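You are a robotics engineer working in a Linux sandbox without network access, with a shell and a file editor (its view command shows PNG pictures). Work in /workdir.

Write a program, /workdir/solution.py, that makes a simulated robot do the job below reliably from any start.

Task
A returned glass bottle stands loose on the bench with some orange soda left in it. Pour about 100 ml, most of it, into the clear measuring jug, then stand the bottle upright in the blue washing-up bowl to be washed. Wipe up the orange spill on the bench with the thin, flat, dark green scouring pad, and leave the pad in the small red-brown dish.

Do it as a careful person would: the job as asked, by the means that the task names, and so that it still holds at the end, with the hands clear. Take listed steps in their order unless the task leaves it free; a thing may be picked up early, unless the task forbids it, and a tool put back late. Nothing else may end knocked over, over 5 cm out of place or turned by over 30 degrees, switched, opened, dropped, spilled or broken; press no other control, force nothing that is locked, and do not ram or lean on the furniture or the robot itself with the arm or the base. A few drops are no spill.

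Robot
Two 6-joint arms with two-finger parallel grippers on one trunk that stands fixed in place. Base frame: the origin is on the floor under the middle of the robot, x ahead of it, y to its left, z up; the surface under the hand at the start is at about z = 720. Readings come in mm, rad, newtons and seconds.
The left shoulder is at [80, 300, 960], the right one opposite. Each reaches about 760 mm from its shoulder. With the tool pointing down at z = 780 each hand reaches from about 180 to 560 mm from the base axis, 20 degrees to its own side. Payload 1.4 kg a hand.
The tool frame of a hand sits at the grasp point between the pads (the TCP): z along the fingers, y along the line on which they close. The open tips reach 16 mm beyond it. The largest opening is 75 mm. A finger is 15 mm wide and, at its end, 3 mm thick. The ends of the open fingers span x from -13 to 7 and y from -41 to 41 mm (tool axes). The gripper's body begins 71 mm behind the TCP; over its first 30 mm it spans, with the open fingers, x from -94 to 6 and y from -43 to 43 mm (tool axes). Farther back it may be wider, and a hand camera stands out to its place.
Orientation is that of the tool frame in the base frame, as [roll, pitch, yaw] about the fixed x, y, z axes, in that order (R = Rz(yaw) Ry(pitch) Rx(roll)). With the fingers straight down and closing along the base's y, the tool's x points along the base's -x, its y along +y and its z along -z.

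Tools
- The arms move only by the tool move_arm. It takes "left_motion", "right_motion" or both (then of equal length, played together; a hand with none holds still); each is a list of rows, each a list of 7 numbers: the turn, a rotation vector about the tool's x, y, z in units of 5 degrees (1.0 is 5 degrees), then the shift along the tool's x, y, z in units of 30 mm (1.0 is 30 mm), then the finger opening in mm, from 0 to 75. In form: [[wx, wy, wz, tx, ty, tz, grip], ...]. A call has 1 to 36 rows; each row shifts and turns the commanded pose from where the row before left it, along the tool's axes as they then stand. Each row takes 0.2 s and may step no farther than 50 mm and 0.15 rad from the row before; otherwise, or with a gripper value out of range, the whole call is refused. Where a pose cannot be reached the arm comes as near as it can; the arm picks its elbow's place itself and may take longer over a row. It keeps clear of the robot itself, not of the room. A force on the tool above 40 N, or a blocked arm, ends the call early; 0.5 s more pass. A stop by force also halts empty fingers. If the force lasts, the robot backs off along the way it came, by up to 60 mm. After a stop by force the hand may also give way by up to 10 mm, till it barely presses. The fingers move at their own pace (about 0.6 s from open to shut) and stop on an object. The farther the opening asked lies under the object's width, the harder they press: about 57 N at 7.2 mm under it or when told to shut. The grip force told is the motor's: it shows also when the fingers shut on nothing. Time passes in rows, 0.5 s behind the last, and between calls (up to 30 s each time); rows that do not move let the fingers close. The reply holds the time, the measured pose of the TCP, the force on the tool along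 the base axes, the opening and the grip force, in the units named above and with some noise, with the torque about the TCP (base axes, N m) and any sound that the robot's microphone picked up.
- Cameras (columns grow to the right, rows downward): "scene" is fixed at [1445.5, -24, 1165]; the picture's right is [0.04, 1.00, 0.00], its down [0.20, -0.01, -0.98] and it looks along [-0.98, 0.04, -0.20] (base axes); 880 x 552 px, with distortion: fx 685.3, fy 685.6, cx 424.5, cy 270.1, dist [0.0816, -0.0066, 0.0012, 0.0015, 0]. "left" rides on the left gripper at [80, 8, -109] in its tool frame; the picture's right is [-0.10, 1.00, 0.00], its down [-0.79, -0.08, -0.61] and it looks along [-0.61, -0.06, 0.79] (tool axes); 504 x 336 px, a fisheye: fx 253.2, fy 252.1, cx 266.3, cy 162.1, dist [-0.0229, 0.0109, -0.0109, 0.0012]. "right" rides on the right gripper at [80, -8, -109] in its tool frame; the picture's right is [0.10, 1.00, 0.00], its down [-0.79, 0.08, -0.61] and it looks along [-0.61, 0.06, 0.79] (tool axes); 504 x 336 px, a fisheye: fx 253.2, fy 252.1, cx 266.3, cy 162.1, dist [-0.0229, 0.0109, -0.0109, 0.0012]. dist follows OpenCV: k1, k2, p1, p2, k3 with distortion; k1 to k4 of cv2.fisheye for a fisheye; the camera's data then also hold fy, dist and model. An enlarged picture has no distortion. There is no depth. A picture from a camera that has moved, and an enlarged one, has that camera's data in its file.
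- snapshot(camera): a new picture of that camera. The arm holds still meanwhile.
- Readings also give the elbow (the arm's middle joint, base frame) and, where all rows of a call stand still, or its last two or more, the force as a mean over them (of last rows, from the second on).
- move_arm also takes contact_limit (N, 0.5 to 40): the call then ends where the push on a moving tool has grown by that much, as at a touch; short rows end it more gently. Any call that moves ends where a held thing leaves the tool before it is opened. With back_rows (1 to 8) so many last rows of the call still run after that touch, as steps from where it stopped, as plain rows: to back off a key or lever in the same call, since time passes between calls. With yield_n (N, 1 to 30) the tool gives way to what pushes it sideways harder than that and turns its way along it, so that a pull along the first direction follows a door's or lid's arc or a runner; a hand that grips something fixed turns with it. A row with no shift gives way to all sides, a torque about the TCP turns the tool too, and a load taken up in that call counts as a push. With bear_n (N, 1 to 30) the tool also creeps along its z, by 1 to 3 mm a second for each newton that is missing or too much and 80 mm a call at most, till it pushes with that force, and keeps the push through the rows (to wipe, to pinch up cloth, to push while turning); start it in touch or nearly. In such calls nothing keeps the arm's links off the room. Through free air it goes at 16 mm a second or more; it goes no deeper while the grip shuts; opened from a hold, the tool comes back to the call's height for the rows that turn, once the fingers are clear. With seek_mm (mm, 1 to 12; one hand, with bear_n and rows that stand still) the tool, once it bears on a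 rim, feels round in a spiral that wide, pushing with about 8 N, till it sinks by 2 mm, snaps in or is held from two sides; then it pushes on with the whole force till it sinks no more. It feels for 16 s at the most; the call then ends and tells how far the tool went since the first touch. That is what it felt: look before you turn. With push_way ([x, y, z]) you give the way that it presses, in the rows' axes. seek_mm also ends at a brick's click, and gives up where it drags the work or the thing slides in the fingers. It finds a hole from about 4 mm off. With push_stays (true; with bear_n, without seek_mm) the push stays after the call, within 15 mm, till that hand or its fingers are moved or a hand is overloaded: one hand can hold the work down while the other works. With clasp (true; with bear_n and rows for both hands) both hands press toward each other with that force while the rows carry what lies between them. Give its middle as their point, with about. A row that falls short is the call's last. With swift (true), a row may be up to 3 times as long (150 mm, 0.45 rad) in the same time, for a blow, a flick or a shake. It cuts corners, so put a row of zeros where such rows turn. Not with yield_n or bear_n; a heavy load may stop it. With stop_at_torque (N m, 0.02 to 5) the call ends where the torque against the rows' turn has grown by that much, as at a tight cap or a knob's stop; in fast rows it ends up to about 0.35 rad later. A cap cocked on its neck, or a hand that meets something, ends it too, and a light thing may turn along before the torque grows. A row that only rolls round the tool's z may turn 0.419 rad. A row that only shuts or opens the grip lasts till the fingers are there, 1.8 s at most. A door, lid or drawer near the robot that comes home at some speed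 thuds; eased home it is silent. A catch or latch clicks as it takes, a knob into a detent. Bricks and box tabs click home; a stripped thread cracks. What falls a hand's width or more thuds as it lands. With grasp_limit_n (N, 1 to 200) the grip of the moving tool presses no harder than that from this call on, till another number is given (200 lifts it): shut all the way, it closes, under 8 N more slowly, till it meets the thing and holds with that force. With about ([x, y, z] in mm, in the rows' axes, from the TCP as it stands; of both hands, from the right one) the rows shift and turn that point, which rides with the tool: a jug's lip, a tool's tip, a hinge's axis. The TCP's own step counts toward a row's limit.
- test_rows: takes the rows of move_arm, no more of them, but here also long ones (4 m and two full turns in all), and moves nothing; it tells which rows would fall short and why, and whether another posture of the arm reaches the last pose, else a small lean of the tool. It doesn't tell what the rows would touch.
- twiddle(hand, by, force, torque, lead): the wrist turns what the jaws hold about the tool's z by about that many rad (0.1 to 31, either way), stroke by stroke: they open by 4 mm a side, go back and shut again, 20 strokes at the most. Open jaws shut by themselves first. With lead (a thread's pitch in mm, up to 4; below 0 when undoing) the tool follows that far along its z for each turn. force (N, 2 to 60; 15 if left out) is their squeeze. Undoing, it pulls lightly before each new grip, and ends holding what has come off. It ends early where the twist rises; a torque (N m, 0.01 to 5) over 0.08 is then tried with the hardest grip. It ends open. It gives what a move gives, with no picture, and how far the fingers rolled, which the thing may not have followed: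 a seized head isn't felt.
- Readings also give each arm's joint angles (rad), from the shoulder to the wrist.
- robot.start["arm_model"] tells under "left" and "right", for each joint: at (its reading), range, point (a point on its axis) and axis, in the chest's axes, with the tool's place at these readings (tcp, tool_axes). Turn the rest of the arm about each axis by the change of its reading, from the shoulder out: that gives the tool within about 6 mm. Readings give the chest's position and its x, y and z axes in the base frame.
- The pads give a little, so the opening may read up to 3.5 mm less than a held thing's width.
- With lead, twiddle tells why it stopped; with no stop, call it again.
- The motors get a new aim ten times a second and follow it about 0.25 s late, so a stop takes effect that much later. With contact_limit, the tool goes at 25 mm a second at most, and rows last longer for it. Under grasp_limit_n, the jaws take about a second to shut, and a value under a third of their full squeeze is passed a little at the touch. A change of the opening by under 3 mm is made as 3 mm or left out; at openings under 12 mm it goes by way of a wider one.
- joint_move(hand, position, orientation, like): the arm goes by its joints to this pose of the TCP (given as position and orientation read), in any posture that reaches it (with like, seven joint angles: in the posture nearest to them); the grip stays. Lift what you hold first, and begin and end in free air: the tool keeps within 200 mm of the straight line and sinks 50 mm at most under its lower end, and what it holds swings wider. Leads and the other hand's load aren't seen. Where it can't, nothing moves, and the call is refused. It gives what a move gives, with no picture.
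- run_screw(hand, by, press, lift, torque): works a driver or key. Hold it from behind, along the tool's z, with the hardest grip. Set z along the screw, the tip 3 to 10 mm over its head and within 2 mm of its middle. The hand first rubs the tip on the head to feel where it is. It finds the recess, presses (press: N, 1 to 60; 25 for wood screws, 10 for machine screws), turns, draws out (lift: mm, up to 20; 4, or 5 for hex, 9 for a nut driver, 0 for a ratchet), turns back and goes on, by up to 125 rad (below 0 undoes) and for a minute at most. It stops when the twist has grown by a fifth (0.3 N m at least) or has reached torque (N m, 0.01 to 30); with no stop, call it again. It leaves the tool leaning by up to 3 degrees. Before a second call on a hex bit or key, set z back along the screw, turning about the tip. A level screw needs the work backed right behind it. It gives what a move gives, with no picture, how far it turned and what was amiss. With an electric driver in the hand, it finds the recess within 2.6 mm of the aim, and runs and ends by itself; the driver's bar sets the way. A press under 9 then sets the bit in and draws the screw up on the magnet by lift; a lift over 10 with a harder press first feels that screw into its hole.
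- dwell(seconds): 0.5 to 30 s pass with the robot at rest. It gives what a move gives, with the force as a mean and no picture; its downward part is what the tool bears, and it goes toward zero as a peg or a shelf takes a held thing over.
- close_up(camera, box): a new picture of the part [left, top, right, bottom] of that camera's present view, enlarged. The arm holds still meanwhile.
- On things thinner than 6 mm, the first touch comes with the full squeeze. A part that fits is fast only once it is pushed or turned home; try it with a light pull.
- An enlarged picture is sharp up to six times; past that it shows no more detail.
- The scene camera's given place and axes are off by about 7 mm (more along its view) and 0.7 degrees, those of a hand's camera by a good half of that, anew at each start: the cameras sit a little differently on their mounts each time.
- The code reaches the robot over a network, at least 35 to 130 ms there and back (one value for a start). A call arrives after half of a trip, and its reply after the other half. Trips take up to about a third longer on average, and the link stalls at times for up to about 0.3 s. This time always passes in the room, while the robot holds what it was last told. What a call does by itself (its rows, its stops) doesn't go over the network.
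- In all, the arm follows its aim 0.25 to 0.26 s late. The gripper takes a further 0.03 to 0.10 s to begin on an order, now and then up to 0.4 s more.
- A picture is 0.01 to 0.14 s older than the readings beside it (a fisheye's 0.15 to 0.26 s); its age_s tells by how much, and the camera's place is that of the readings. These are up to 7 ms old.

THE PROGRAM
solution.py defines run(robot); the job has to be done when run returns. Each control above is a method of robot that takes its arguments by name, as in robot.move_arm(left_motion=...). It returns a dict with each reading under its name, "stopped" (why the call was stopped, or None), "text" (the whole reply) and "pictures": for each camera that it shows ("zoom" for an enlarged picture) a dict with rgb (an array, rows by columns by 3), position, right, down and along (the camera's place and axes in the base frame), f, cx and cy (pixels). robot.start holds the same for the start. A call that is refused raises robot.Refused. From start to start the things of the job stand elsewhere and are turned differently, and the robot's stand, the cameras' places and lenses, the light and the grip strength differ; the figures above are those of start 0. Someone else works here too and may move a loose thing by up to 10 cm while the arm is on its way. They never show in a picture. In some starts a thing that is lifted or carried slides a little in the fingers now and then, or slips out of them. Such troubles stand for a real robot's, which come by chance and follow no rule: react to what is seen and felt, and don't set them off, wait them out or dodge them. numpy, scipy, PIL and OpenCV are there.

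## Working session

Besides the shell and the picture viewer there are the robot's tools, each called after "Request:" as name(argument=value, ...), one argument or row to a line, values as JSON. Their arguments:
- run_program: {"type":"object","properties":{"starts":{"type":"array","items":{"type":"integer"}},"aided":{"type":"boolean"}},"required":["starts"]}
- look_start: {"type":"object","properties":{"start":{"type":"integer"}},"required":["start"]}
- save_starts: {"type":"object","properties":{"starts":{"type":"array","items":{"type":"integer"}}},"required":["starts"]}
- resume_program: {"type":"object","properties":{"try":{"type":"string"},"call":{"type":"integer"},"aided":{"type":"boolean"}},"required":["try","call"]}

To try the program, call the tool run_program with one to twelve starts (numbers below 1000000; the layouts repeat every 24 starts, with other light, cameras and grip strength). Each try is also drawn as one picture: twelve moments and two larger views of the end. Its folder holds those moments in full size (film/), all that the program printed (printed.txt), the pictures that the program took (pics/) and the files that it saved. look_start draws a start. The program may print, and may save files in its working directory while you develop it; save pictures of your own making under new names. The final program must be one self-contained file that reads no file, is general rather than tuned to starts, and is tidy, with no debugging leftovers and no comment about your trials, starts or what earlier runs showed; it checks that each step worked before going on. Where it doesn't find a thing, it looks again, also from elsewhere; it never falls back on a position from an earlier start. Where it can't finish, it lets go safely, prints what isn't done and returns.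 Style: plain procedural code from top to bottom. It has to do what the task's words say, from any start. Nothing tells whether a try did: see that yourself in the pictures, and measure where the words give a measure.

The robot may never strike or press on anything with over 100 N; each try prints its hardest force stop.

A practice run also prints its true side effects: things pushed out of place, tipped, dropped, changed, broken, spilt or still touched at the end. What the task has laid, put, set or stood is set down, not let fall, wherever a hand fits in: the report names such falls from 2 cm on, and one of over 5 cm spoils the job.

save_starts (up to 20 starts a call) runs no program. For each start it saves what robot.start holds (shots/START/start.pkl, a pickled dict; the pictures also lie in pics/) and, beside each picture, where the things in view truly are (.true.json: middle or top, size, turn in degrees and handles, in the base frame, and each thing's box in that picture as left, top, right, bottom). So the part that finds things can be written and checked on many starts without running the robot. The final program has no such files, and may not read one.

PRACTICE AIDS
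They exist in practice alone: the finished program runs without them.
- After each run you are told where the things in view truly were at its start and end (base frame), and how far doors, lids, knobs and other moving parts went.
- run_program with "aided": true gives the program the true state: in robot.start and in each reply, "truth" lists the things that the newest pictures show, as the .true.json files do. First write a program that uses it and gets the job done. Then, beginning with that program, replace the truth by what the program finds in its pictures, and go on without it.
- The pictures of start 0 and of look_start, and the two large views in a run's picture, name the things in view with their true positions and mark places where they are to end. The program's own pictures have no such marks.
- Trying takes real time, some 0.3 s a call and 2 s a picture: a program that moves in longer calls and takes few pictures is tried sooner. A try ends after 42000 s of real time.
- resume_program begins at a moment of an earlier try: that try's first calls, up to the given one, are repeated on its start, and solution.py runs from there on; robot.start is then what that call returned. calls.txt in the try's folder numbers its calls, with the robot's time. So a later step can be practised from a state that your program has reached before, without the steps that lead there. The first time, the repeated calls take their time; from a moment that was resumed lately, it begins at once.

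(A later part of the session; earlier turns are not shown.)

```bash
cd /workdir && cat src/head.py src/arm.py src/camera.py
```

```text
import functools

import cv2
import numpy as np
from scipy.optimize import least_squares
from scipy.spatial.distance import cdist
from scipy.spatial.transform import Rotation

UP = np.array([0.0, 0.0, 1.0])
BENCH = 720.0
OPEN = 75.0
JOINTS = [0, 1, 3, 4, 5, 6]
STIFFNESS = np.array([80, 80, 80, 10, 10, 10.0])
TRIM_LIMIT = np.array([0.02, 0.05, 0.05, 0.07, 0.04, 0.04])
ELBOW_STRAIGHT, ELBOW_BENT = 0.3, 0.55
TRAVEL_HEIGHT = {"left": 990.0, "right": 880.0}
FINGER = np.array([[-13, -3, 17], [8, -3, 17], [8, 6, 17], [12, -3, -60], [12, 27, -60], [-40, -3, -60], [-40, 36, -60.0]])
BENCH_COLOUR = np.array([1.0, 0.827, 0.694])
MATCH_NOISE = 0.004
FIRST_SPREAD = np.array([0.08, 0.08, 0.08, 10, 10, 10])
LATER_SPREAD = np.array([0.02, 0.02, 0.02, 6, 6, 6])
CELL = 2.0
SODA_ON_BENCH = ((9, 19), (105, 185))
SODA_IN_JUG = ((5, 22), (110, 255))
SEAL_COLOUR = ((2, 22), (90, 255))
JUG_RADIUS, JUG_FLOOR = 50.0, 5.0
BOTTLE_HEIGHT, SEAL_HEIGHT, BOTTLE_WEIGHT = 228.0, 207.0, 4.4
BOWL_RIM, BOWL_FLOOR = 150.0, 4.0
WANTED_ML = 100.0
state = {}

# Outlines as (length, width, corner radius, height) from the foot up; colours as ranges of hue and
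# saturation; reach as the circle (x, y, radius) in which the arms can work with the thing.
THINGS = {
    "bottle": dict(levels=[(58, 58, 29, 40), (58, 58, 29, 64)], gaps=8,
                   colour=((19, 34), (130, 255)), reach=(450, 100, 330), shown=0.7, rating=0.1),
    "jug": dict(levels=[(94, 94, 47, 0), (122, 122, 61, 145)], colour=((-30, 150), (0, 50)),
                foreign=((4, 24), (51, 130)), reach=(650, 0, 230), shown=0.3, rating=0.6),
    "bowl": dict(levels=[(275, 228, 45, 0), (333, 292, 72, 138), (360, 320, 85, 138), (354, 314, 82, 150)],
                 colour=((103, 132), (45, 255)), foreign=((-30, 100), (55, 255)),
                 reach=(700, 250, 300), shown=0.5, rating=0.6),
    "pad": dict(levels=[(123, 88, 2, 0), (123, 88, 2, 5)],
                colour=((45, 84), (40, 170)), reach=(500, -150, 380), shown=0.7, rating=0.6, otherwise="crumpled pad"),
    "crumpled pad": dict(levels=[(95, 62, 22, 0), (85, 52, 22, 15)],
                         colour=((45, 80), (40, 170)), reach=(500, -150, 300), shown=0.8, rating=0.35),
    "dish": dict(levels=[(120, 62, 28, 0), (167, 94, 40, 30)],
                 colour=((-12, 7), (65, 207)), foreign=((-30, 35), (0, 255)),
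                 reach=(420, -250, 280), shown=0.55, rating=0.55),
}

# Where the hands first look from: (azimuth, pitch, position).
SURVEY = {
    "left": [(-35, 80, (380, 280, 1000)), (-25, 62, (400, 200, 1020)), (-5, 52, (470, 260, 1030))],
    "right": [(-20, 88, (420, -190, 960)), (30, 63, (490, -200, 950)), (30, 80, (430, -200, 970))],
}
MORE_STATIONS = {
    "left": [(-40, 88, (300, 220, 1000)), (-85, 58, (450, 90, 1000)), (10, 75, (400, 320, 1010))],
    "right": [(-50, 70, (470, -150, 990)), (50, 88, (340, -200, 980)), (50, 48, (500, -130, 1000))],
}

# Stations as (pitch, distance back, height above the bench, azimuth).
JUG_LOOKOUT = (50, 190, 180, 45)
JUG_CLOSE = (42, 170, 52, 45)
MOUTH_OVER_JUG = np.array([4.0, 8.0, 236.0])
WRIST_AXIS = np.array([-43.0, 0, 0])
MOST_ROLL = 36
BOTTLE_SHAPE = np.array([(36 * np.cos(a), 36 * np.sin(a), z) for a in np.arange(0, 6.2, 0.4) for z in (-8, 200)])
PAD_BUNCH = np.array([(x, y, z) for x in (-30, 50) for y in (-35, 35) for z in (0, 35)], float)
# ---------------------------------------------------------------- arm model

def require(condition, trouble):
    if not condition:
        raise RuntimeError(trouble)


def turn(vector):
    """Rotation matrix of a rotation vector."""
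    return cv2.Rodrigues(np.asarray(vector, float))[0]


def turn_between(first, second):
    """Rotation vector (base axes) that takes one orientation to another."""
    return Rotation.from_matrix(second @ first.T).as_rotvec()


def heading(degrees):
    return np.array([np.cos(np.radians(degrees)), np.sin(np.radians(degrees)), 0.0])


def at_height(point, z):
    return np.array([point[0], point[1], z], float)


def apart(first, second):
    """Level distance between two places."""
    return np.hypot(first[0] - second[0], first[1] - second[1])


def pointing(azimuth, pitch):
    """Tool orientation: fingers along this azimuth, pitched down, closing level."""
    along = heading(azimuth) * np.cos(np.radians(pitch)) - UP * np.sin(np.radians(pitch))
    across = heading(azimuth + 90)
    return np.column_stack([np.cross(across, along), across, along])


def bearing(hand, point):
    """Azimuth of a point as seen from the arm's first joint."""
    foot = state[hand]["model"]["point"][0]
    return np.degrees(np.arctan2(point[1] - foot[1], point[0] - foot[0]))


def forward(hand, q):
    """Tool orientation, position and Jacobian at these joint angles."""
    model = state[hand]["model"]
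    R, shift = np.eye(3), np.zeros(3)
    axes, points = [], []
    for axis, point, angle in zip(model["axis"], model["point"], q - model["at"]):
        axes.append(R @ axis)
        points.append(R @ point + shift)
        step = turn(axis * angle)
        shift = shift + R @ (point - step @ point)
        R = R @ step
    p = R @ model["tcp"] + shift
    axes = np.array(axes)
    return R @ model["tool"], p, np.vstack([np.cross(axes, p - np.array(points)).T, axes.T])


def inverse(hand, R, p, q):
    """Joint angles near q for a pose, and by how many mm they miss it."""
    low, high = state[hand]["model"]["range"].T
    weight = np.array([1, 1, 1, 300, 300, 300.0])
    for _ in range(40):
        R_now, p_now, jacobian = forward(hand, q)
        miss = np.r_[p - p_now, turn_between(R_now, R)] * weight
        if np.linalg.norm(miss) < 0.02:
            break
        A = jacobian * weight[:, None]
        step = np.linalg.solve(A.T @ A + 40 * np.eye(6), A.T @ miss)
        A = A * ~(((q <= low) & (step < 0)) | ((q >= high) & (step > 0)))
        step = np.linalg.solve(A.T @ A + 40 * np.eye(6), A.T @ miss)
        q = np.clip(q + step * min(1, 0.3 / (np.abs(step).max() + 1e-9)), low, high)
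        if np.abs(step).max() < 1e-5:
            break
    return q, np.linalg.norm(miss)


def in_reach(hand, pose):
    q, miss = inverse(hand, *pose, state[hand]["model"]["at"])
    return miss < 2 and q[2] > ELBOW_BENT


def aim(hand, point, pitch, back, height, azimuth=None):
    """The pose that heads for a place on the bench, from so far back and so high above it."""
    azimuth = bearing(hand, point) if azimuth is None else azimuth
    return pointing(azimuth, pitch), at_height(point, BENCH + height) - back * heading(azimuth)


def first_in_reach(hand, poses):
    for pose in poses:
        if in_reach(hand, pose):
            return pose
    raise RuntimeError(f"the {hand} hand can't reach far enough")


def read_pose(hand):
    reply = state["reply"]
    R = Rotation.from_euler("xyz", reply[hand + "_orientation"]).as_matrix()
    return R, np.array(reply[hand + "_position"], float)


def read_joints(hand):
    return np.array(state["reply"][hand + "_joint angles"])[JOINTS]


def tool_pose(hand):
    """Where the tool truly is: the reading, and the error that the hand's last picture showed."""
    R, p = read_pose(hand)
    return R @ turn(state[hand]["error"][:3]), p + state[hand]["error"][3:]


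def opening(hand):
    return state["reply"][hand + "_grip_width"]


def set_up(robot):
    state.clear()
    state.update(robot=robot, reply=robot.start, map=[], places={})
    chest = np.array(robot.start["chest position"])
    for hand in ("left", "right"):
        given = robot.start["arm_model"][hand]
        model = {key: np.array(given[key], float)[JOINTS] for key in ("at", "range", "point", "axis")}
        model["axis"] /= np.linalg.norm(model["axis"], axis=1, keepdims=True)
        model["point"] += chest
        model["tcp"] = given["tcp"] + chest
        model["tool"] = Rotation.from_matrix(np.array(given["tool_axes"]).T).as_matrix()
        model["range"][2, 0] = ELBOW_STRAIGHT
        R, p = read_pose(hand)
        state[hand] = dict(model=model, sent=(R, p), goal=(R, p), grip=OPEN, force=np.zeros(3),
                           trim=np.zeros(6), error=np.zeros(6), balance=1.0, load=None)


# ------------------------------------------------------------------- moving

def command_for(hand, R, p, force, q):
    """The pose to command so that the soft arm, under this outer force, rests at (R, p)."""
    arm = state[hand]
    q, _ = inverse(hand, R @ turn(-arm["error"][:3]), p - arm["error"][3:], q)
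    sag = forward(hand, q)[2][:3].T @ force / 1000 / STIFFNESS
    R_sent, p_sent, _ = forward(hand, np.clip(q - sag + arm["trim"], *arm["model"]["range"].T))
    return R_sent, p_sent, q


def move(hand, poses, step=25.0, swing=0.1, grip=None, force=None, ramp=0, rest=0, **options):
    """Go through the poses in straight lines.

    force is the outer force on the tool (a load's weight, the bench's push) that the arm is to
    bear; a change of it is spread over the first ramp rows, or else over the whole way.
    """
    arm = state[hand]
    arm["grip"] = arm["grip"] if grip is None else grip
    R0, p0 = arm["goal"]
    path = [(R0, p0)] * ramp
    for R1, p1 in poses:
        spin = turn_between(R0, R1)
        count = int(max(1, np.ceil(np.linalg.norm(p1 - p0) / step), np.ceil(np.linalg.norm(spin) / swing)))
        path += [(turn(spin * k / count) @ R0, p0 + (p1 - p0) * k / count) for k in range(1, count + 1)]
        R0, p0 = R1, p1
    before = arm["force"]
    arm["force"] = before if force is None else np.asarray(force, float)
    q, rows, sent = read_joints(hand), [], []
    R0, p0 = arm["sent"]
    for k, (R, p) in enumerate(path):
        share = min(1, (k + 1) / (ramp or len(path)))
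        R1, p1, q = command_for(hand, R, p, before + share * (arm["force"] - before), q)
        spin, shift = turn_between(R0, R1), p1 - p0
        count = int(max(1, np.ceil(np.linalg.norm(shift) / 45), np.ceil(np.linalg.norm(spin) / 0.14)))
        for _ in range(count):
            rows.append([*np.degrees(R0.T @ spin / count) / 5, *(R0.T @ shift / count / 30), arm["grip"]])
            R0, p0 = turn(spin / count) @ R0, p0 + shift / count
            sent.append((R0, p0))
    rows += [[0, 0, 0, 0, 0, 0, arm["grip"]]] * rest
    sent += [(R0, p0)] * rest
    arm["goal"] = path[-1] if path else arm["goal"]
    for k in range(0, len(rows), 36):
        batch = [[float(value) for value in row] for row in rows[k:k + 36]]
        reply = state["reply"] = state["robot"].move_arm(**{hand + "_motion": batch}, **options)
        arm["sent"] = sent[k + len(batch) - 1]
        log_move(hand, reply)  # DEV
        if reply["stopped"]:
            if "left the tool" in reply["stopped"]:
                arm["load"], arm["force"] = None, np.zeros(3)
            arm["goal"], arm["trim"] = tool_pose(hand), np.zeros(6)
            arm["sent"] = command_for(hand, *arm["goal"], np.minimum(arm["force"], 0), read_joints(hand))[:2]
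            raise RuntimeError(f"the {hand} arm stopped: {reply['stopped']}")


def settle(hand, within=2.5, tries=3):
    """Take up what the joints' friction leaves between the goal and the reading."""
    arm = state[hand]
    for _ in range(tries):
        R, p = tool_pose(hand)
        R_goal, p_goal = arm["goal"]
        miss = np.r_[p_goal - p, turn_between(R, R_goal)]
        if np.linalg.norm(miss[:3]) < within and np.linalg.norm(miss[3:]) < within / 200:
            return
        q = read_joints(hand)
        R_model, p_model, _ = forward(hand, q)
        wanted, _ = inverse(hand, turn(miss[3:]) @ R_model, p_model + miss[:3], q)
        arm["trim"] = np.clip(arm["trim"] + wanted - q, -TRIM_LIMIT, TRIM_LIMIT)
        move(hand, [arm["goal"]], rest=1)



def go_to_station(hand, azimuth, pitch, place):
    move(hand, [(pointing(azimuth, pitch), np.array(place, float))], rest=2)


def withdraw(hand, back=70):
    """Draw the hand back along its fingers, then up to the height at which it travels."""
    R, p = state[hand]["goal"]
    p = p - back * R[:, 2]
    move(hand, [(R, p), (R, at_height(p, max(p[2], TRAVEL_HEIGHT[hand])))], step=18)
# ------------------------------------------------------------------ cameras

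def project(picture, points):
    """Pixels of points given in the base frame."""
    d = np.asarray(points, float) - picture["position"]
    x, y, z = d @ picture["right"], d @ picture["down"], d @ picture["along"]
    if picture.get("model") == "fisheye":
        radius = np.hypot(x, y) + 1e-9
        angle = np.arctan2(radius, z)
        scale = angle * np.polyval([*picture["dist"][::-1], 1], np.minimum(angle, 1.3) ** 2) / radius
    else:
        scale = 1 / np.maximum(z, 1e-3)
    return np.stack([picture["f"] * x * scale + picture["cx"],
                     picture.get("fy", picture["f"]) * y * scale + picture["cy"]], -1)


def rays(picture, pixels):
    """Unit directions in the base frame of these pixels."""
    pixels = np.asarray(pixels, float)
    x = (pixels[..., 0] - picture["cx"]) / picture["f"]
    y = (pixels[..., 1] - picture["cy"]) / picture.get("fy", picture["f"])
    z = np.ones_like(x)
    if picture.get("model") == "fisheye":
        radius = angle = np.hypot(x, y) + 1e-9
        for _ in range(6):
            angle = radius / np.polyval([*picture["dist"][::-1], 1], np.minimum(angle, 1.3) ** 2)
        x, y, z = x * np.sin(angle) / radius, y * np.sin(angle) / radius, np.cos(angle)
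    d = x[..., None] * picture["right"] + y[..., None] * picture["down"] + z[..., None] * picture["along"]
    return d / np.linalg.norm(d, axis=-1, keepdims=True)


def on_level(picture, pixels, z):
    """Where the rays of these pixels meet the level plane at height z."""
    d = rays(picture, pixels)
    reach = (z - picture["position"][2]) / np.minimum(d[..., 2], -1e-3)
    return picture["position"] + reach[..., None] * d


def resample(view, image, points):
    """What an image of this view shows at these points of the base frame."""
    pixels = project(view, points).astype(np.float32)
    return cv2.remap(image, pixels[..., 0], pixels[..., 1], cv2.INTER_LINEAR)


def facing(view, point, span, size=240):
    """An upright pinhole view from the same place, centred on a point and span mm wide there."""
    distance = np.linalg.norm(point - view["position"])
    along = (point - view["position"]) / distance
    right = np.cross(along, UP) / np.hypot(along[0], along[1])
    new = dict(position=view["position"], right=right, down=np.cross(along, right), along=along,
               f=size * distance / span, cx=size / 2, cy=size / 2)
    points = view["position"] + rays(new, np.indices((size, size)).T)
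    new.update(rgb=resample(view, view["rgb"], points), free=resample(view, view["free"], points))
    return new


def silhouette(view, points):
    """Mask of the convex outline of these points."""
    mask = np.zeros(view["rgb"].shape[:2], np.uint8)
    pixels = np.clip(project(view, points), -2000, 2000)
    cv2.fillConvexPoly(mask, cv2.convexHull((pixels * 16).astype(np.int32)), 1, shift=4)
    return mask > 0


def grown(mask, pixels):
    disc = cv2.getStructuringElement(cv2.MORPH_ELLIPSE, (2 * pixels + 1, 2 * pixels + 1))
    return cv2.dilate(mask.astype(np.uint8), disc) > 0


def blobs(mask, least):
    """The connected parts of a mask with at least so many pixels, the largest first."""
    count, labels, stats, _ = cv2.connectedComponentsWithStats(mask.astype(np.uint8))
    areas = stats[:, cv2.CC_STAT_AREA]
    return [labels == k for k in 1 + np.argsort(-areas[1:]) if areas[k] >= least]


def pixels_of(mask):
    return np.argwhere(mask)[:, ::-1]


def make_view(hand, picture):
    """A hand camera's picture with its true place and with what the gripper leaves free of it."""
    R, p = read_pose(hand)
    free = np.ones(picture["rgb"].shape[:2], bool)
    if picture.get("model") == "fisheye":
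        rows, columns = np.indices(free.shape)
        free = (rows < 238) & (np.hypot(columns - picture["cx"], rows - picture["cy"]) < 245)
    for side in (-1, 1):
        finger = (FINGER + [0, opening(hand) / 2, 0]) * [1, side, 1]
        free &= ~silhouette(picture, p + finger @ R.T)
    if state[hand]["load"] is not None:
        free &= ~silhouette(picture, p + state[hand]["load"] @ R.T)
    view = dict(picture, hand=hand, tool=(R, p), free=free.astype(np.float32),
                rgb=np.clip(picture["rgb"] * state[hand]["balance"], 0, 255).astype(np.uint8),
                mount=(R.T @ Rotation.from_matrix(camera_axes(picture)).as_matrix(), R.T @ (picture["position"] - p)))
    place_view(view, state[hand]["error"])
    return view


def camera_axes(view):
    return np.column_stack([view["right"], view["down"], view["along"]])


def place_view(view, error):
    """Set a view's place for this error of the tool's reading: a turn in its own axes and a shift."""
    R = view["tool"][0] @ turn(error[:3])
    view["position"] = view["tool"][1] + error[3:] + R @ view["mount"][1]
    view["right"], view["down"], view["along"] = (R @ view["mount"][0]).T
    view["error"] = error


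def colours(view):
    """Hue (red at 0, from -30 to 150), saturation and brightness."""
    hue, saturation, brightness = cv2.split(cv2.cvtColor(cv2.GaussianBlur(view["rgb"], (3, 3), 0), cv2.COLOR_RGB2HSV))
    return (hue.astype(int) + 30) % 180 - 30, saturation, brightness


def coloured(view, hues, saturations):
    hue, saturation, _ = colours(view)
    return ((hue >= hues[0]) & (hue <= hues[1]) & (saturation >= saturations[0]) & (saturation <= saturations[1])
            & (view["free"] > 0.9))


def bench_grid(low, high, cell):
    x, y = np.meshgrid(np.arange(low[0], high[0], cell), np.arange(low[1], high[1], cell), indexing="ij")
    return np.dstack([x, y, np.full_like(x, BENCH, dtype=float)])


# -------------------------------------------------------------- calibration

def bench_marks(view):
    """Spots in the bench's worn top: their places, descriptors and rays in the camera's own axes."""
    grid = bench_grid((200, -520), (900, 330), 1.5)
    plain = ~grown(~coloured(view, (-30, 150), (0, 135)), 3)
    offset = grid - view["position"]
    distance = np.linalg.norm(offset, axis=2)
    usable = ((resample(view, plain.astype(np.float32), grid) > 0.9) & (-offset[..., 2] > 0.25 * distance)
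              & (offset @ view["along"] > 0.4 * distance))
    grey = cv2.cvtColor(resample(view, view["rgb"], grid), cv2.COLOR_RGB2GRAY)
    sift = cv2.SIFT_create(contrastThreshold=0.008)
    spots = {spot.pt: cv2.KeyPoint(*spot.pt, spot.size, 0, spot.response, spot.octave)
             for spot in sift.detect(grey, usable.astype(np.uint8)) if spot.size > 2.5}
    if len(spots) < 12:
        return None
    spots, looks = sift.compute(grey, list(spots.values()))
    places = grid[0, 0] + 1.5 * np.array([(spot.pt[1], spot.pt[0], 0) for spot in spots])
    return places, looks, (places - view["position"]) @ camera_axes(view)


def shared_marks(first, second):
    """The rays of both views to some spots that both show, or None."""
    if first["marks"] is None or second["marks"] is None:
        return None
    (places1, looks1, rays1), (places2, looks2, rays2) = first["marks"], second["marks"]
    unlike = cdist(looks1, looks2) + 1000 * (cdist(places1, places2) > 110)
    own, other = np.arange(len(places1)), unlike.argmin(1)
    best = np.sort(unlike, axis=1)
    sure = (unlike.argmin(0)[other] == own) & (best[:, 0] < 0.85 * best[:, 1]) & (best[:, 0] < 330)
    own, other = own[sure], other[sure]
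    if len(own) < 12:
        return None
    _, agree = cv2.findHomography(places1[own, :2], places2[other, :2], cv2.RANSAC, 3.0)
    if agree is None or agree.sum() < 12:
        return None
    chosen = np.flatnonzero(agree)[::int(np.ceil(agree.sum() / 40))]
    return rays1[own[chosen]], rays2[other[chosen]]


def disagreement(first, second, rays1, rays2):
    """By what angles the two views miss each other's spots on the bench."""
    d1, d2 = rays1 @ camera_axes(first).T, rays2 @ camera_axes(second).T
    d1 *= (BENCH - first["position"][2]) / np.minimum(d1[:, 2:], -1.0)
    d2 *= (BENCH - second["position"][2]) / np.minimum(d2[:, 2:], -1.0)
    gap = first["position"] + d1 - second["position"] - d2
    squares = [(d * d).sum(1, keepdims=True) for d in (d1, d2)]
    return np.ravel([(gap - d * (gap * d).sum(1, keepdims=True) / square) / np.sqrt(square)
                     for d, square in zip((d1, d2), squares)])


def calibrate(views, spread):
    """Place these views so that they agree about the bench's top, with each other and with the map.
    The hands take over the errors found. Returns how many pairs of views there were to go by."""
    for view in views:
        view["marks"] = bench_marks(view)
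    pairs = [(view, other, shared_marks(view, other))
             for k, view in enumerate(views) for other in state["map"] + views[:k]]
    pairs = [(view, other, *shared) for view, other, shared in pairs if shared]
    expected = np.array([view["error"] for view in views])

    def misfit(x):
        for view, error in zip(views, expected + x.reshape(-1, 6) * spread):
            place_view(view, error)
        return np.concatenate([x, *(np.arcsinh(disagreement(*pair) / MATCH_NOISE) for pair in pairs)])

    misfit(least_squares(misfit, np.zeros(expected.size), max_nfev=25).x)
    for view in views:
        state[view["hand"]]["error"] = view["error"]
    return len(pairs)
```

```bash
cd /workdir && grep -v "^move\|^  *\[" runs/023_start142/dev.txt | cut -c1-200 | head -120; cat runs/023_start142/printed.txt | tail -20
```

```text
===== survey 0.0
   pic v001_left
t=2.1 l p=397 296 985 err=-1 -1 -5 / 0.0 0.8 -0.2 j4=-0.003 q3=1.27 F=0 0 -2 w=75.0  [474.0, 26.0, 834.0] tilt 0 yaw 143.0  
t=4.4 l p=380 281 998 err=0 1 -2 / 0.2 0.8 0.6 j4=0.012 q3=1.51 F=4 -1 2 w=75.0  [474.0, 26.0, 834.0] tilt 0 yaw 143.0  
   pic v002_left
t=6.3 l p=401 197 1019 err=1 -3 -1 / 0.1 0.6 -0.2 j4=0.011 q3=1.64 F=3 0 1 w=75.0  [474.0, 26.0, 834.0] tilt 0 yaw 143.0  
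   pic v003_left
t=8.1 l p=467 257 1028 err=-3 -3 -2 / 0.0 0.7 -0.6 j4=0.010 q3=1.61 F=-4 0 -3 w=75.0  [474.0, 26.0, 834.0] tilt 0 yaw 143.0  
   pic v004_left
   pic v005_right
t=9.2 r p=398 -297 885 err=0 0 0 / 0.1 0.0 0.1 j4=-0.001 q3=1.63 F=0 0 -0 w=75.0  [474.0, 26.0, 834.0] tilt 0 yaw 143.0  
t=11.4 r p=420 -192 963 err=0 -2 3 / 0.5 -0.4 0.3 j4=-0.000 q3=1.23 F=-2 -0 -1 w=75.0  [474.0, 26.0, 834.0] tilt 0 yaw 143.0  
   pic v006_right
t=14.4 r p=490 -199 946 err=0 1 -4 / -0.2 0.5 -0.1 j4=0.005 q3=1.48 F=8 2 1 w=75.0  [474.0, 26.0, 834.0] tilt 0 yaw 143.0  
   pic v007_right
t=16.0 r p=431 -202 972 err=1 -2 2 / 0.2 -0.4 0.2 j4=-0.000 q3=1.30 F=-5 -2 -2 w=75.0  [474.0, 26.0, 834.0] tilt 0 yaw 143.0  
   pic v008_right
survey 26 [ 0.19  2.38  1.71 -0.85  1.33 -5.1 ] [-1.75  1.72 -1.06  0.76 -4.26 -4.37]
   find bottle [472.79  24.89   0.  ] 0.64 true [474.  26.] 143.0
   find jug [627.54 -48.75   0.  ] 0.93 true [631.96 -43.14] 139.0
   find bowl [769.34 197.53 -46.17] 0.93 true [771. 205.] -45.0
   find pad None 0.6 true [ 654. -210.] None
   find crumpled pad [ 632.03 -223.73  216.57] 0.69 true [ 654. -210.] None
   find dish [ 486.37 -273.46  139.22] 0.89 true [ 490. -269.] 135.0
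spill (836, array([485.11,  22.39, 720.  ]))
===== pour_soda 16.0
t=21.3 r p=432 -202 966 err=2 -2 -4 / 0.1 1.1 0.4 j4=0.011 q3=1.32 F=4 1 1 w=75.0  [474.0, 26.0, 834.0] tilt 0 yaw 143.0  
t=23.9 l p=360 102 1005 err=4 -1 -0 / -0.2 -0.2 0.3 j4=-0.007 q3=1.86 F=3 -0 2 w=75.0  [474.0, 26.0, 834.0] tilt 0 yaw 143.0  
   pic v009_left
   look left 8 [-0.57  2.74  1.77] [ 0.53  8.3  -6.69]
   find bottle [473.05  25.02   0.  ] 0.6 true [474.  26.] 143.0
t=26.6 l p=406 69 859 err=-1 -1 4 / -0.1 -0.5 0.3 j4=0.006 q3=2.41 F=-0 0 2 w=75.0  [474.0, 26.0, 834.0] tilt 0 yaw 143.0  
   pic v010_left
   look left 8 [-0.12  2.82  1.97] [  1.85   6.54 -11.03]
   find bottle [473.7   24.56   0.  ] 0.91 true [474.  26.] 143.0
t=27.9 l p=404 70 852 err=-2 0 -3 / 0.4 0.3 0.0 j4=-0.007 q3=2.41 F=2 -2 -3 w=75.0  [474.0, 26.0, 834.0] tilt 0 yaw 143.0  
t=28.8 l p=405 72 853 err=-1 2 -2 / 0.2 0.5 -0.0 j4=-0.001 q3=2.41 F=1 -1 -3 w=75.0  [474.0, 26.0, 834.0] tilt 0 yaw 143.0  
t=29.9 l p=406 71 854 err=-1 1 -1 / 0.2 0.3 -0.0 j4=0.006 q3=2.41 F=1 0 -2 w=75.0  [474.0, 26.0, 834.0] tilt 0 yaw 143.0  
t=32.1 l p=474 25 819 err=-0 0 7 / -0.1 -0.1 0.0 j4=0.016 q3=2.30 F=-4 4 3 w=75.0  [474.0, 26.0, 834.0] tilt 0 yaw 143.0  
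t=33.0 l p=474 25 811 err=1 1 -1 / -0.1 -0.1 0.1 j4=0.012 q3=2.29 F=-2 2 2 w=75.0  [474.0, 26.0, 834.0] tilt 0 yaw 143.0  
t=34.6 l p=474 25 811 err=0 0 -1 / -0.0 -0.1 -0.1 j4=0.015 q3=2.29 F=-2 2 3 w=56.1  [475.0, 26.0, 834.0] tilt 0 yaw 144.0  
t=37.3 l p=493 13 882 err=19 -12 10 / -4.8 -7.2 0.0 j4=-0.087 q3=2.26 F=1 -0 -1 w=41.5 ['stopped in row 8 (left hand): the held thing left the tool; the commanded pose is now the measured one'] [474.0
TROUBLE pour_soda the left arm stopped: stopped in row 8 (left hand): the held thing left the tool; the commanded pose is now the measured one
t=38.9 l p=493 12 882 err=-0 -0 0 / -0.0 0.0 0.0 j4=0.002 q3=2.26 F=1 -0 -1 w=75.0  [475.0, 25.0, 834.0] tilt 0 yaw 145.0  
t=41.5 l p=435 51 984 err=-1 1 -6 / 0.3 0.5 -0.1 j4=-0.006 q3=2.42 F=-0 1 -4 w=75.0  [475.0, 25.0, 834.0] tilt 0 yaw 145.0  
t=42.8 r p=431 -201 966 err=1 -1 -4 / 0.3 1.0 0.1 j4=0.008 q3=1.33 F=-1 -0 0 w=75.0  [475.0, 25.0, 834.0] tilt 0 yaw 145.0  
t=44.4 r p=418 -207 1037 err=-1 -1 -2 / 0.3 0.8 -0.0 j4=0.006 q3=1.04 F=-5 -1 -3 w=75.0  [475.0, 25.0, 834.0] tilt 0 yaw 145.0  
===== pour_soda 44.4
t=46.0 r p=434 -201 969 err=4 -1 -1 / 0.1 0.4 0.2 j4=0.011 q3=1.32 F=3 0 2 w=75.0  [475.0, 25.0, 834.0] tilt 0 yaw 145.0  
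t=48.7 l p=356 102 1010 err=-1 0 5 / -0.5 -1.0 -0.2 j4=-0.002 q3=1.85 F=1 -0 0 w=75.0  [475.0, 25.0, 834.0] tilt 0 yaw 145.0  
   pic v011_left
   look left 8 [-0.55  2.54  1.83] [-0.18  9.15 -7.54]
   find bottle [473.87  23.58   0.  ] 0.61 true [475.  25.] 145.0
t=51.5 l p=411 65 866 err=3 -3 11 / -0.7 -1.0 0.1 j4=0.013 q3=2.38 F=0 1 4 w=75.0  [475.0, 25.0, 834.0] tilt 0 yaw 145.0  
   pic v012_left
   look left 8 [-0.03  2.82  1.91] [  2.16   6.31 -10.84]
   find bottle [474.85  23.54   0.  ] 0.9 true [475.  25.] 145.0
t=52.9 l p=402 72 848 err=-6 4 -7 / 0.7 1.1 0.1 j4=0.016 q3=2.42 F=3 -2 -2 w=75.0  [475.0, 25.0, 834.0] tilt 0 yaw 145.0  
t=53.8 l p=406 70 853 err=-2 2 -2 / 0.5 0.3 0.4 j4=0.020 q3=2.41 F=0 0 -3 w=75.0  [475.0, 25.0, 834.0] tilt 0 yaw 145.0  
t=54.8 l p=408 68 857 err=1 0 2 / -0.2 -0.5 0.4 j4=0.010 q3=2.41 F=-1 0 -2 w=75.0  [475.0, 25.0, 834.0] tilt 0 yaw 145.0  
t=57.0 l p=477 22 825 err=2 -1 13 / -0.4 -0.8 0.1 j4=0.039 q3=2.29 F=-3 2 4 w=75.0  [475.0, 25.0, 834.0] tilt 0 yaw 145.0  
t=57.9 l p=476 22 813 err=1 -1 1 / -0.4 -0.5 -0.2 j4=0.021 q3=2.29 F=-2 1 1 w=75.0  [475.0, 25.0, 834.0] tilt 0 yaw 145.0  
t=59.5 l p=477 23 813 err=2 -0 1 / -0.5 -0.5 0.1 j4=0.021 q3=2.29 F=-1 1 2 w=55.9  [475.0, 25.0, 834.0] tilt 0 yaw 145.0  
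t=62.1 l p=478 22 866 err=4 -1 -6 / -0.7 -1.0 0.1 j4=0.098 q3=2.28 F=-0 0 -11 w=55.9  [476.0, 24.0, 883.0] tilt 0 yaw 145.0  
   BOTTLE lifted [476.0, 24.0, 883.0] tilt 0 foot/top [769.0, 997.0] in tool [-15.12   0.02  -8.77]
t=64.5 l p=487 17 993 err=11 -6 -10 / -0.7 -0.8 -0.1 j4=0.090 q3=1.88 F=0 1 -9 w=55.9  [486.0, 17.0, 1012.0] tilt 8 yaw 145.0  
t=66.6 r p=497 -182 900 err=4 1 0 / -0.3 0.3 -0.1 j4=0.019 q3=1.85 F=3 1 0 w=75.0  [486.0, 17.0, 1012.0] tilt 8 yaw 145.0  
   pic v013_right
   look right 7 [-1.52  1.51 -0.86] [ 2.22 -1.14 -5.88]
   find jug None 0.6 true [631.96 -43.14] 139.0
t=68.6 r p=466 -216 948 err=5 -1 -5 / -0.3 0.4 -0.3 j4=-0.005 q3=1.87 F=4 1 -0 w=75.0  [486.0, 17.0, 1012.0] tilt 8 yaw 145.0  
t=72.2 r p=423 -192 961 err=3 -2 1 / 0.5 -0.3 0.3 j4=-0.002 q3=1.21 F=-5 -1 -2 w=75.0  [486.0, 17.0, 1013.0] tilt 8 yaw 145.0  
   pic v014_right
   look right 8 [ 0.07  2.64 -1.31] [-0.69 -7.32 -2.94]
   find jug None 0.6 true [631.96 -43.14] 139.0
t=75.6 r p=493 -199 944 err=3 1 -6 / -0.3 0.6 -0.1 j4=0.005 q3=1.51 F=7 1 1 w=75.0  [486.0, 17.0, 1013.0] tilt 8 yaw 145.0  
   pic v015_right
   look right 8 [-1.42  1.97 -1.2 ] [ 1.78 -3.47 -6.2 ]
   find jug None 0.6 true [631.96 -43.14] 139.0
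t=77.6 r p=433 -201 971 err=3 -1 1 / 0.6 -0.2 0.5 j4=-0.003 q3=1.33 F=-4 -2 -3 w=75.0  [486.0, 17.0, 1014.0] tilt 8 yaw 145.0  
   pic v016_right
   look right 7 [-1.68  1.84 -1.18] [ 1.5  -4.47 -4.38]
   find jug None 0.6 true [631.96 -43.14] 139.0
t=82.0 r p=476 -150 990 err=6 0 0 / 1.2 -1.3 0.4 j4=-0.028 q3=0.84 F=-6 -4 -4 w=75.0  [486.0, 16.0, 1014.0] tilt 8 yaw 145.0  
   pic v017_right
   look right 4 [ 1.87  2.15 -2.03] [ -1.88 -11.76  -4.09]
   find jug None 0.6 true [631.96 -43.14] 139.0
t=87.0 r p=345 -201 977 err=5 -1 -3 / -0.4 0.3 -0.3 j4=0.001 q3=1.53 F=4 0 0 w=75.0  [486.0, 16.0, 1015.0] tilt 8 yaw 145.0  
   pic v018_right
   look right 8 [-1.86  1.45 -0.99] [ 1.24 -2.27 -3.99]
   find jug None 0.6 true [631.96 -43.14] 139.0
t=90.0 r p=501 -129 1000 err=1 1 -0 / -0.3 -0.4 0.4 j4=-0.002 q3=1.50 F=-2 -1 -0 w=75.0  [486.0, 16.0, 1015.0] tilt 8 yaw 145.0  
   pic v019_right
   look right 7 [-1.47  1.69 -0.99] [ 3.38 -1.85 -4.78]
   find jug None 0.6 true [631.96 -43.14] 139.0
TROUBLE pour_soda the jug is nowhere to be seen
t=91.7 l p=487 18 1005 err=10 -5 -3 / -0.4 -0.7 0.1 j4=0.133 q3=2.00 F=6 -4 -3 w=55.9  [484.0, 18.0, 1022.0] tilt 0 yaw 145.0  
t=94.7 l p=482 21 844 err=5 -2 6 / -1.1 -1.7 0.0 j4=0.126 q3=2.28 F=-0 0 -1 w=55.9  [479.0, 22.0, 863.0] tilt 1 yaw 145.0  
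t=95.6 l p=478 22 838 err=2 -1 0 / -0.4 -0.5 0.1 j4=0.112 q3=2.28 F=1 -1 -4 w=55.9  [476.0, 24.0, 857.0] tilt 0 yaw 145.0  
   BOTTLE over floor [476.0, 24.0, 857.0] tilt 0 foot/top [743.0, 971.0] in tool [-16.26   0.27  -9.6 ]
t=97.2 l p=478 21 815 err=1 -2 5 / -0.4 -0.7 0.1 j4=0.120 q3=2.28 F=-4 3 -0 w=55.9  [476.0, 24.0, 834.0] tilt 0 yaw 145.0  
t=99.2 l p=477 21 812 err=0 -2 2 / -0.4 -0.4 -0.1 j4=-0.020 q3=2.28 F=1 -2 1 w=55.9  [476.0, 23.0, 834.0] tilt 0 yaw 145.0  
   BOTTLE on floor [476.0, 23.0, 834.0] tilt 0 foot/top [720.0, 948.0] in tool [-19.41   0.68  -9.52]
t=100.5 l p=476 23 810 err=-1 -0 0 / -0.1 0.1 -0.0 j4=0.002 q3=2.28 F=0 -1 1 w=74.8  [476.0, 23.0, 834.0] tilt 0 yaw 145.0  
   BOTTLE let go [476.0, 23.0, 834.0] tilt 0 foot/top [720.0, 948.0] in tool [-21.98  -0.03  -9.24]
t=102.5 l p=416 63 829 err=-3 2 -12 / 1.2 2.0 -0.0 j4=0.024 q3=2.58 F=2 -1 -3 w=74.8  [476.0, 23.0, 834.0] tilt 0 yaw 145.0  
t=103.9 l p=420 61 843 err=1 -1 2 / -0.0 0.2 -0.0 j4=0.016 q3=2.58 F=0 -1 -2 w=74.8  [476.0, 23.0, 834.0] tilt 0 yaw 145.0  
t=106.6 l p=363 97 992 err=-1 -0 2 / -0.2 -0.3 -0.2 j4=0.004 q3=2.54 F=1 -1 -4 w=74.8  [476.0, 23.0, 834.0] tilt 0 yaw 145.0  
t=108.0 r p=503 -128 999 err=3 2 -1 / -0.4 -0.3 0.3 j4=-0.001 q3=1.50 F=-2 0 0 w=75.0  [476.0, 23.0, 834.0] tilt 0 yaw 145.0  
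t=109.6 r p=474 -162 1042 err=4 4 -10 / -0.4 1.0 -0.1 j4=-0.010 q3=1.45 F=-0 2 -2 w=75.0  [476.0, 23.0, 834.0] tilt 0 yaw 145.0  
===== pour_soda 109.6
t=111.1 r p=447 -201 1096 err=2 -3 1 / 0.0 0.0 0.0 j4=0.012 q3=1.31 F=0 1 -1 w=75.0  [476.0, 23.0, 834.0] tilt 0 yaw 145.0  
t=114.9 r p=418 -195 970 err=-2 -5 10 / 0.7 -1.5 0.6 j4=-0.004 q3=1.25 F=-3 -1 -2 w=75.0  [476.0, 23.0, 834.0] tilt 0 yaw 145.0  
   pic v020_right
   look right 8 [ 0.09  2.68 -1.27] [-1.23 -7.17 -2.77]
   find jug None 0.6 true [631.96 -43.14] 139.0
t=118.3 r p=489 -202 954 err=-1 -2 4 / 0.1 -0.4 -0.1 j4=0.004 q3=1.53 F=4 1 1 w=75.0  [476.0, 23.0, 834.0] tilt 0 yaw 145.0  
   pic v021_right
   look right 8 [-1.4   1.96 -1.21] [ 1.56 -2.48 -6.13]
   find jug None 0.6 true [631.96 -43.14] 139.0
Trouble in pour_soda: the left arm stopped: stopped in row 8 (left hand): the held thing left the tool; the commanded pose is now the measured one.
Trouble in pour_soda: the jug is nowhere to be seen.
Trouble in pour_soda: the jug is nowhere to be seen.
Trouble in pour_soda: the jug is nowhere to be seen.
Not done: pour about 100 ml into the jug; put the bottle in the bowl; have the bottle stand upright there; wipe up the spill; leave the pad in the dish.
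```

View /workdir/runs/023_start142/film.png

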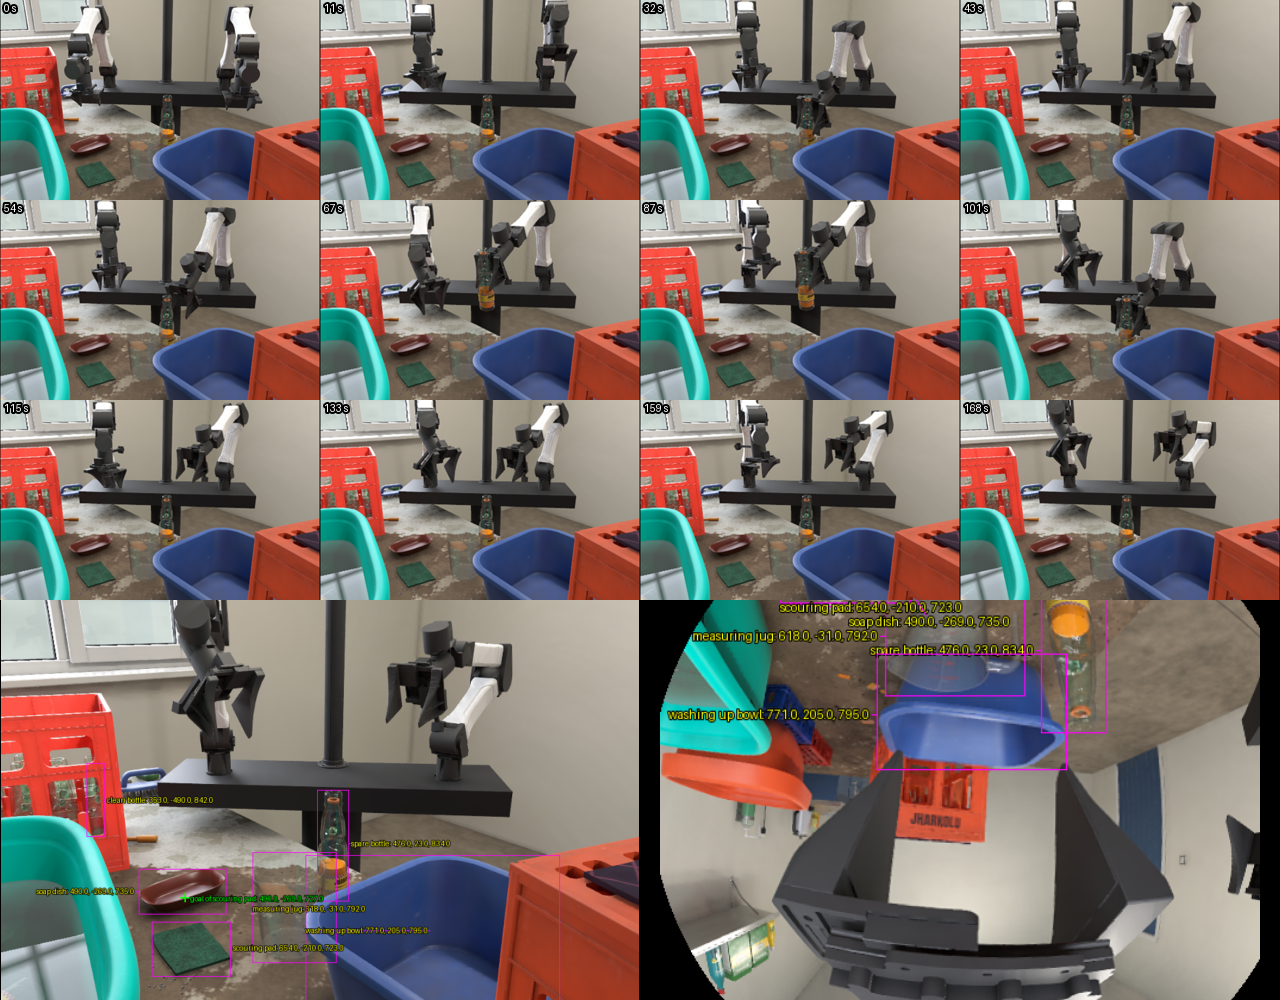

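```bash
cd /workdir && cat dev/ev.py && cat src/devtools.py | head -80 && python3 dev/ev.py jug 023_start142:7,8,13,15,19,21
```

```text
# ev.py name run:n,n,n ... : evidence and fits on the pictures of pipeline runs
exec(open('/workdir/dev/lib.py').read()); exec(open('/workdir/src/things.py').read())
TRUE={'bottle':'spare bottle','jug':'measuring jug','bowl':'washing up bowl','pad':'scouring pad','crumpled pad':'scouring pad','dish':'soap dish'}
_maps={}
def open_run(d):
    d=glob.glob('/workdir/runs/'+d+'*')[0] if not os.path.isdir(d) else d
    s=int(d.split('start')[1]); setup_start(s%24); V=load_run(d)
    late=V[8]['r']
    for h in('left','right'): state[h]['balance']=late['balance'][h]
    S=[]
    for v in V[:8]:
        state['reply']=v['r']; S.append(make_view(v['hand'],v['pic']))
    calibrate(S,FIRST_SPREAD); state['map']=S
    return {int(v['name'][1:4]):v for v in V},s
def view_of(v,load=None):
    state['reply']=v['r']; h=v['hand']; state[h]['error']=v['r']['errors'][h]; state[h]['load']=load
    w=make_view(h,v['pic'])
    if v['pic'].get('model')=='fisheye': calibrate([w],LATER_SPREAD)
    return w
def true_of(v,name,s):
    t=[t for t in v['r'].get('truth',[]) if t['name']==TRUE[name]]
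    t=t[0] if t else things(s%24)[TRUE[name]]
    return np.r_[jug_axis(t)[:2],0] if name=='jug' else np.r_[t['centre'][:2],37 if 'pad' in name else 0 if name=='bottle' else t['yaw']]
if __name__=='__main__':
    name=sys.argv[1]; ims=[];names=[]
    for a in sys.argv[2:]:
        d,ns=a.split(':'); V,s=open_run(d)
        for n in map(int,ns.split(',')):
            w=view_of(V[n]); tp=true_of(V[n],name,s); state['ratings']=[]; p=find(name,[w],tp)
            r=max([x[2] for x in state['ratings']]+[0])
            shape=shape_of(name); mid=shape[[0,-1],0,2].mean(); radius=np.linalg.norm(shape-mid*UP,axis=2).max()
            near=facing(w,at_height(tp,720+mid),3.6*radius); ev=evidence_for(name,near)
            im=near['rgb'][...,::-1].copy(); e=np.dstack([(ev+1)*127]*3).astype(np.uint8)
            for pose,c in((tp,(0,255,0)),(p,(0,0,255))):
                if pose is None: continue
                cs,_=cv2.findContours(outline(near,name,pose).astype(np.uint8),0,1); cv2.drawContours(e,cs,-1,c,1)
            ims+=[im,e]; names+=[f"{d} {n} r{r:.2f}",'' if p is None else str(p-tp)]; print(names[-2:])
    mont(ims,names,6,240)
import pickle, sys
np.set_printoptions(precision=2,suppress=True,linewidth=190)
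_D={'n':0,'log':[]}
def dlog(*a):
    with open('dev.txt','a') as f: print(*a,file=f)
def tr(name,r=None):
    for t in (r or state['reply']).get('truth',[]):
        if t['name']==name: return t
def brief(t):
    if t is None: return ''
    return f"{t['centre']} tilt {t.get('tilt')} yaw {t.get('yaw')} {t.get('own_corners','')} {t.get('lies_open','')}"
def log_move(hand,r):
    R,p=tool_pose(hand); Rg,pg=state[hand]['goal']
    extra=[l[:220] for l in r['text'].split('\n') if not any(l.startswith(a) for a in ('left_','right_','time','chest','left joints','right joints','truth'))]
    dq=read_joints(hand)-inverse(hand,*state[hand]['sent'],read_joints(hand))[0]
    f=lambda v,n=0:' '.join(f'{x:.{n}f}' for x in v)
    extra=[e for e in extra if not e.startswith('stops so far')]
    dlog(f"t={r['time']} {hand[0]} p={f(p)} err={f(p-pg)} / {f(np.degrees(turn_between(Rg,R)),1)} j4={dq[3]:.3f} q3={read_joints(hand)[2]:.2f} F={f(r[hand+'_ft_force'])} w={r[hand+'_grip_width']}",extra or '',brief(tr(_D.get('watch','spare bottle'),r)))
def keep(r,name):
    _D['n']+=1
    pickle.dump({**state['reply'],**r,'errors':{h:state[h]['error'] for h in('left','right')},'balance':{h:state[h]['balance'] for h in('left','right')}},open(f"v{_D['n']:03d}_{name}.pkl",'wb'))
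    dlog(f"   pic v{_D['n']:03d}_{name}")
    return r
def snap(cam,name=''): return keep(state['robot'].snapshot(camera=cam),cam+name)
def zoom(cam,box,name=''): return keep(state['robot'].close_up(camera=cam,box=[int(b) for b in box]),'z'+cam+name)
def truth(name): return tr(name,state['robot'].start)
def jug_axis(t):
    a=np.radians(t['yaw']); return np.r_[np.array(t['centre'][:2])-18.5*np.array([np.cos(a),np.sin(a)]),720.]
def zoom_scene(P,half,name=''):
    u,v=project(state['robot'].start['pictures']['scene'],P)
    u=np.clip(u,half*1.6,880-half*1.6); v=np.clip(v,half,552-half)
    return zoom('scene',[u-half*1.6,v-half,u+half*1.6,v+half],name)
TRUE={'bottle':'spare bottle','jug':'measuring jug','bowl':'washing up bowl','pad':'scouring pad','crumpled pad':'scouring pad','dish':'soap dish'}
def log_find(name,pose,rating):
    t=tr(TRUE[name]); tp=None if t is None else (jug_axis(t)[:2] if name=='jug' else np.array(t['centre'][:2]))
    dlog('   find',name,pose,round(rating,2),'' if tp is None else f"true {tp} {t.get('yaw')}")
def dev_bottle(tag):
    t=tr('spare bottle')
    if t is None: return
    R,p=tool_pose('left'); dlog('   BOTTLE',tag,t['centre'],'tilt',t['tilt'],'foot/top',t['foot_top_z'],'in tool',R.T@(np.array(t['centre'])-p))
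def dev_survey():
    s=state['places']['spill']; dlog('spill',None if s is None else (len(s)*4,s.mean(0)))
def dev_pour(tag):
    if not DEV_PICS: return
    snapshot('left')
    if tag=='ready': zoom_scene(at_height(state['places']['jug'],850)+[0,60,0],130,'_'+tag)
def dev_spill(spill):
    if not DEV_PICS: return
    u,v=project(snapshot('left'),spill.mean(0)); v=max(v,60); zoom('left',[u-60,v-60,u+60,v+60],'_spill')
def dev_pad(tag):
    t=tr('scouring pad'); d=tr('soap dish')
    if t and d: dlog('   PAD',tag,t['centre'],t.get('top_z'),t.get('lies_open'),'dish',d['centre'],d['yaw'])
    if DEV_PICS: snapshot('left')
['023_start142 7 r0.17', '']
['023_start142 8 r0.15', '']
['023_start142 13 r0.01', '']
['023_start142 15 r0.12', '']
['023_start142 19 r0.00', '']
['023_start142 21 r0.11', '']
```

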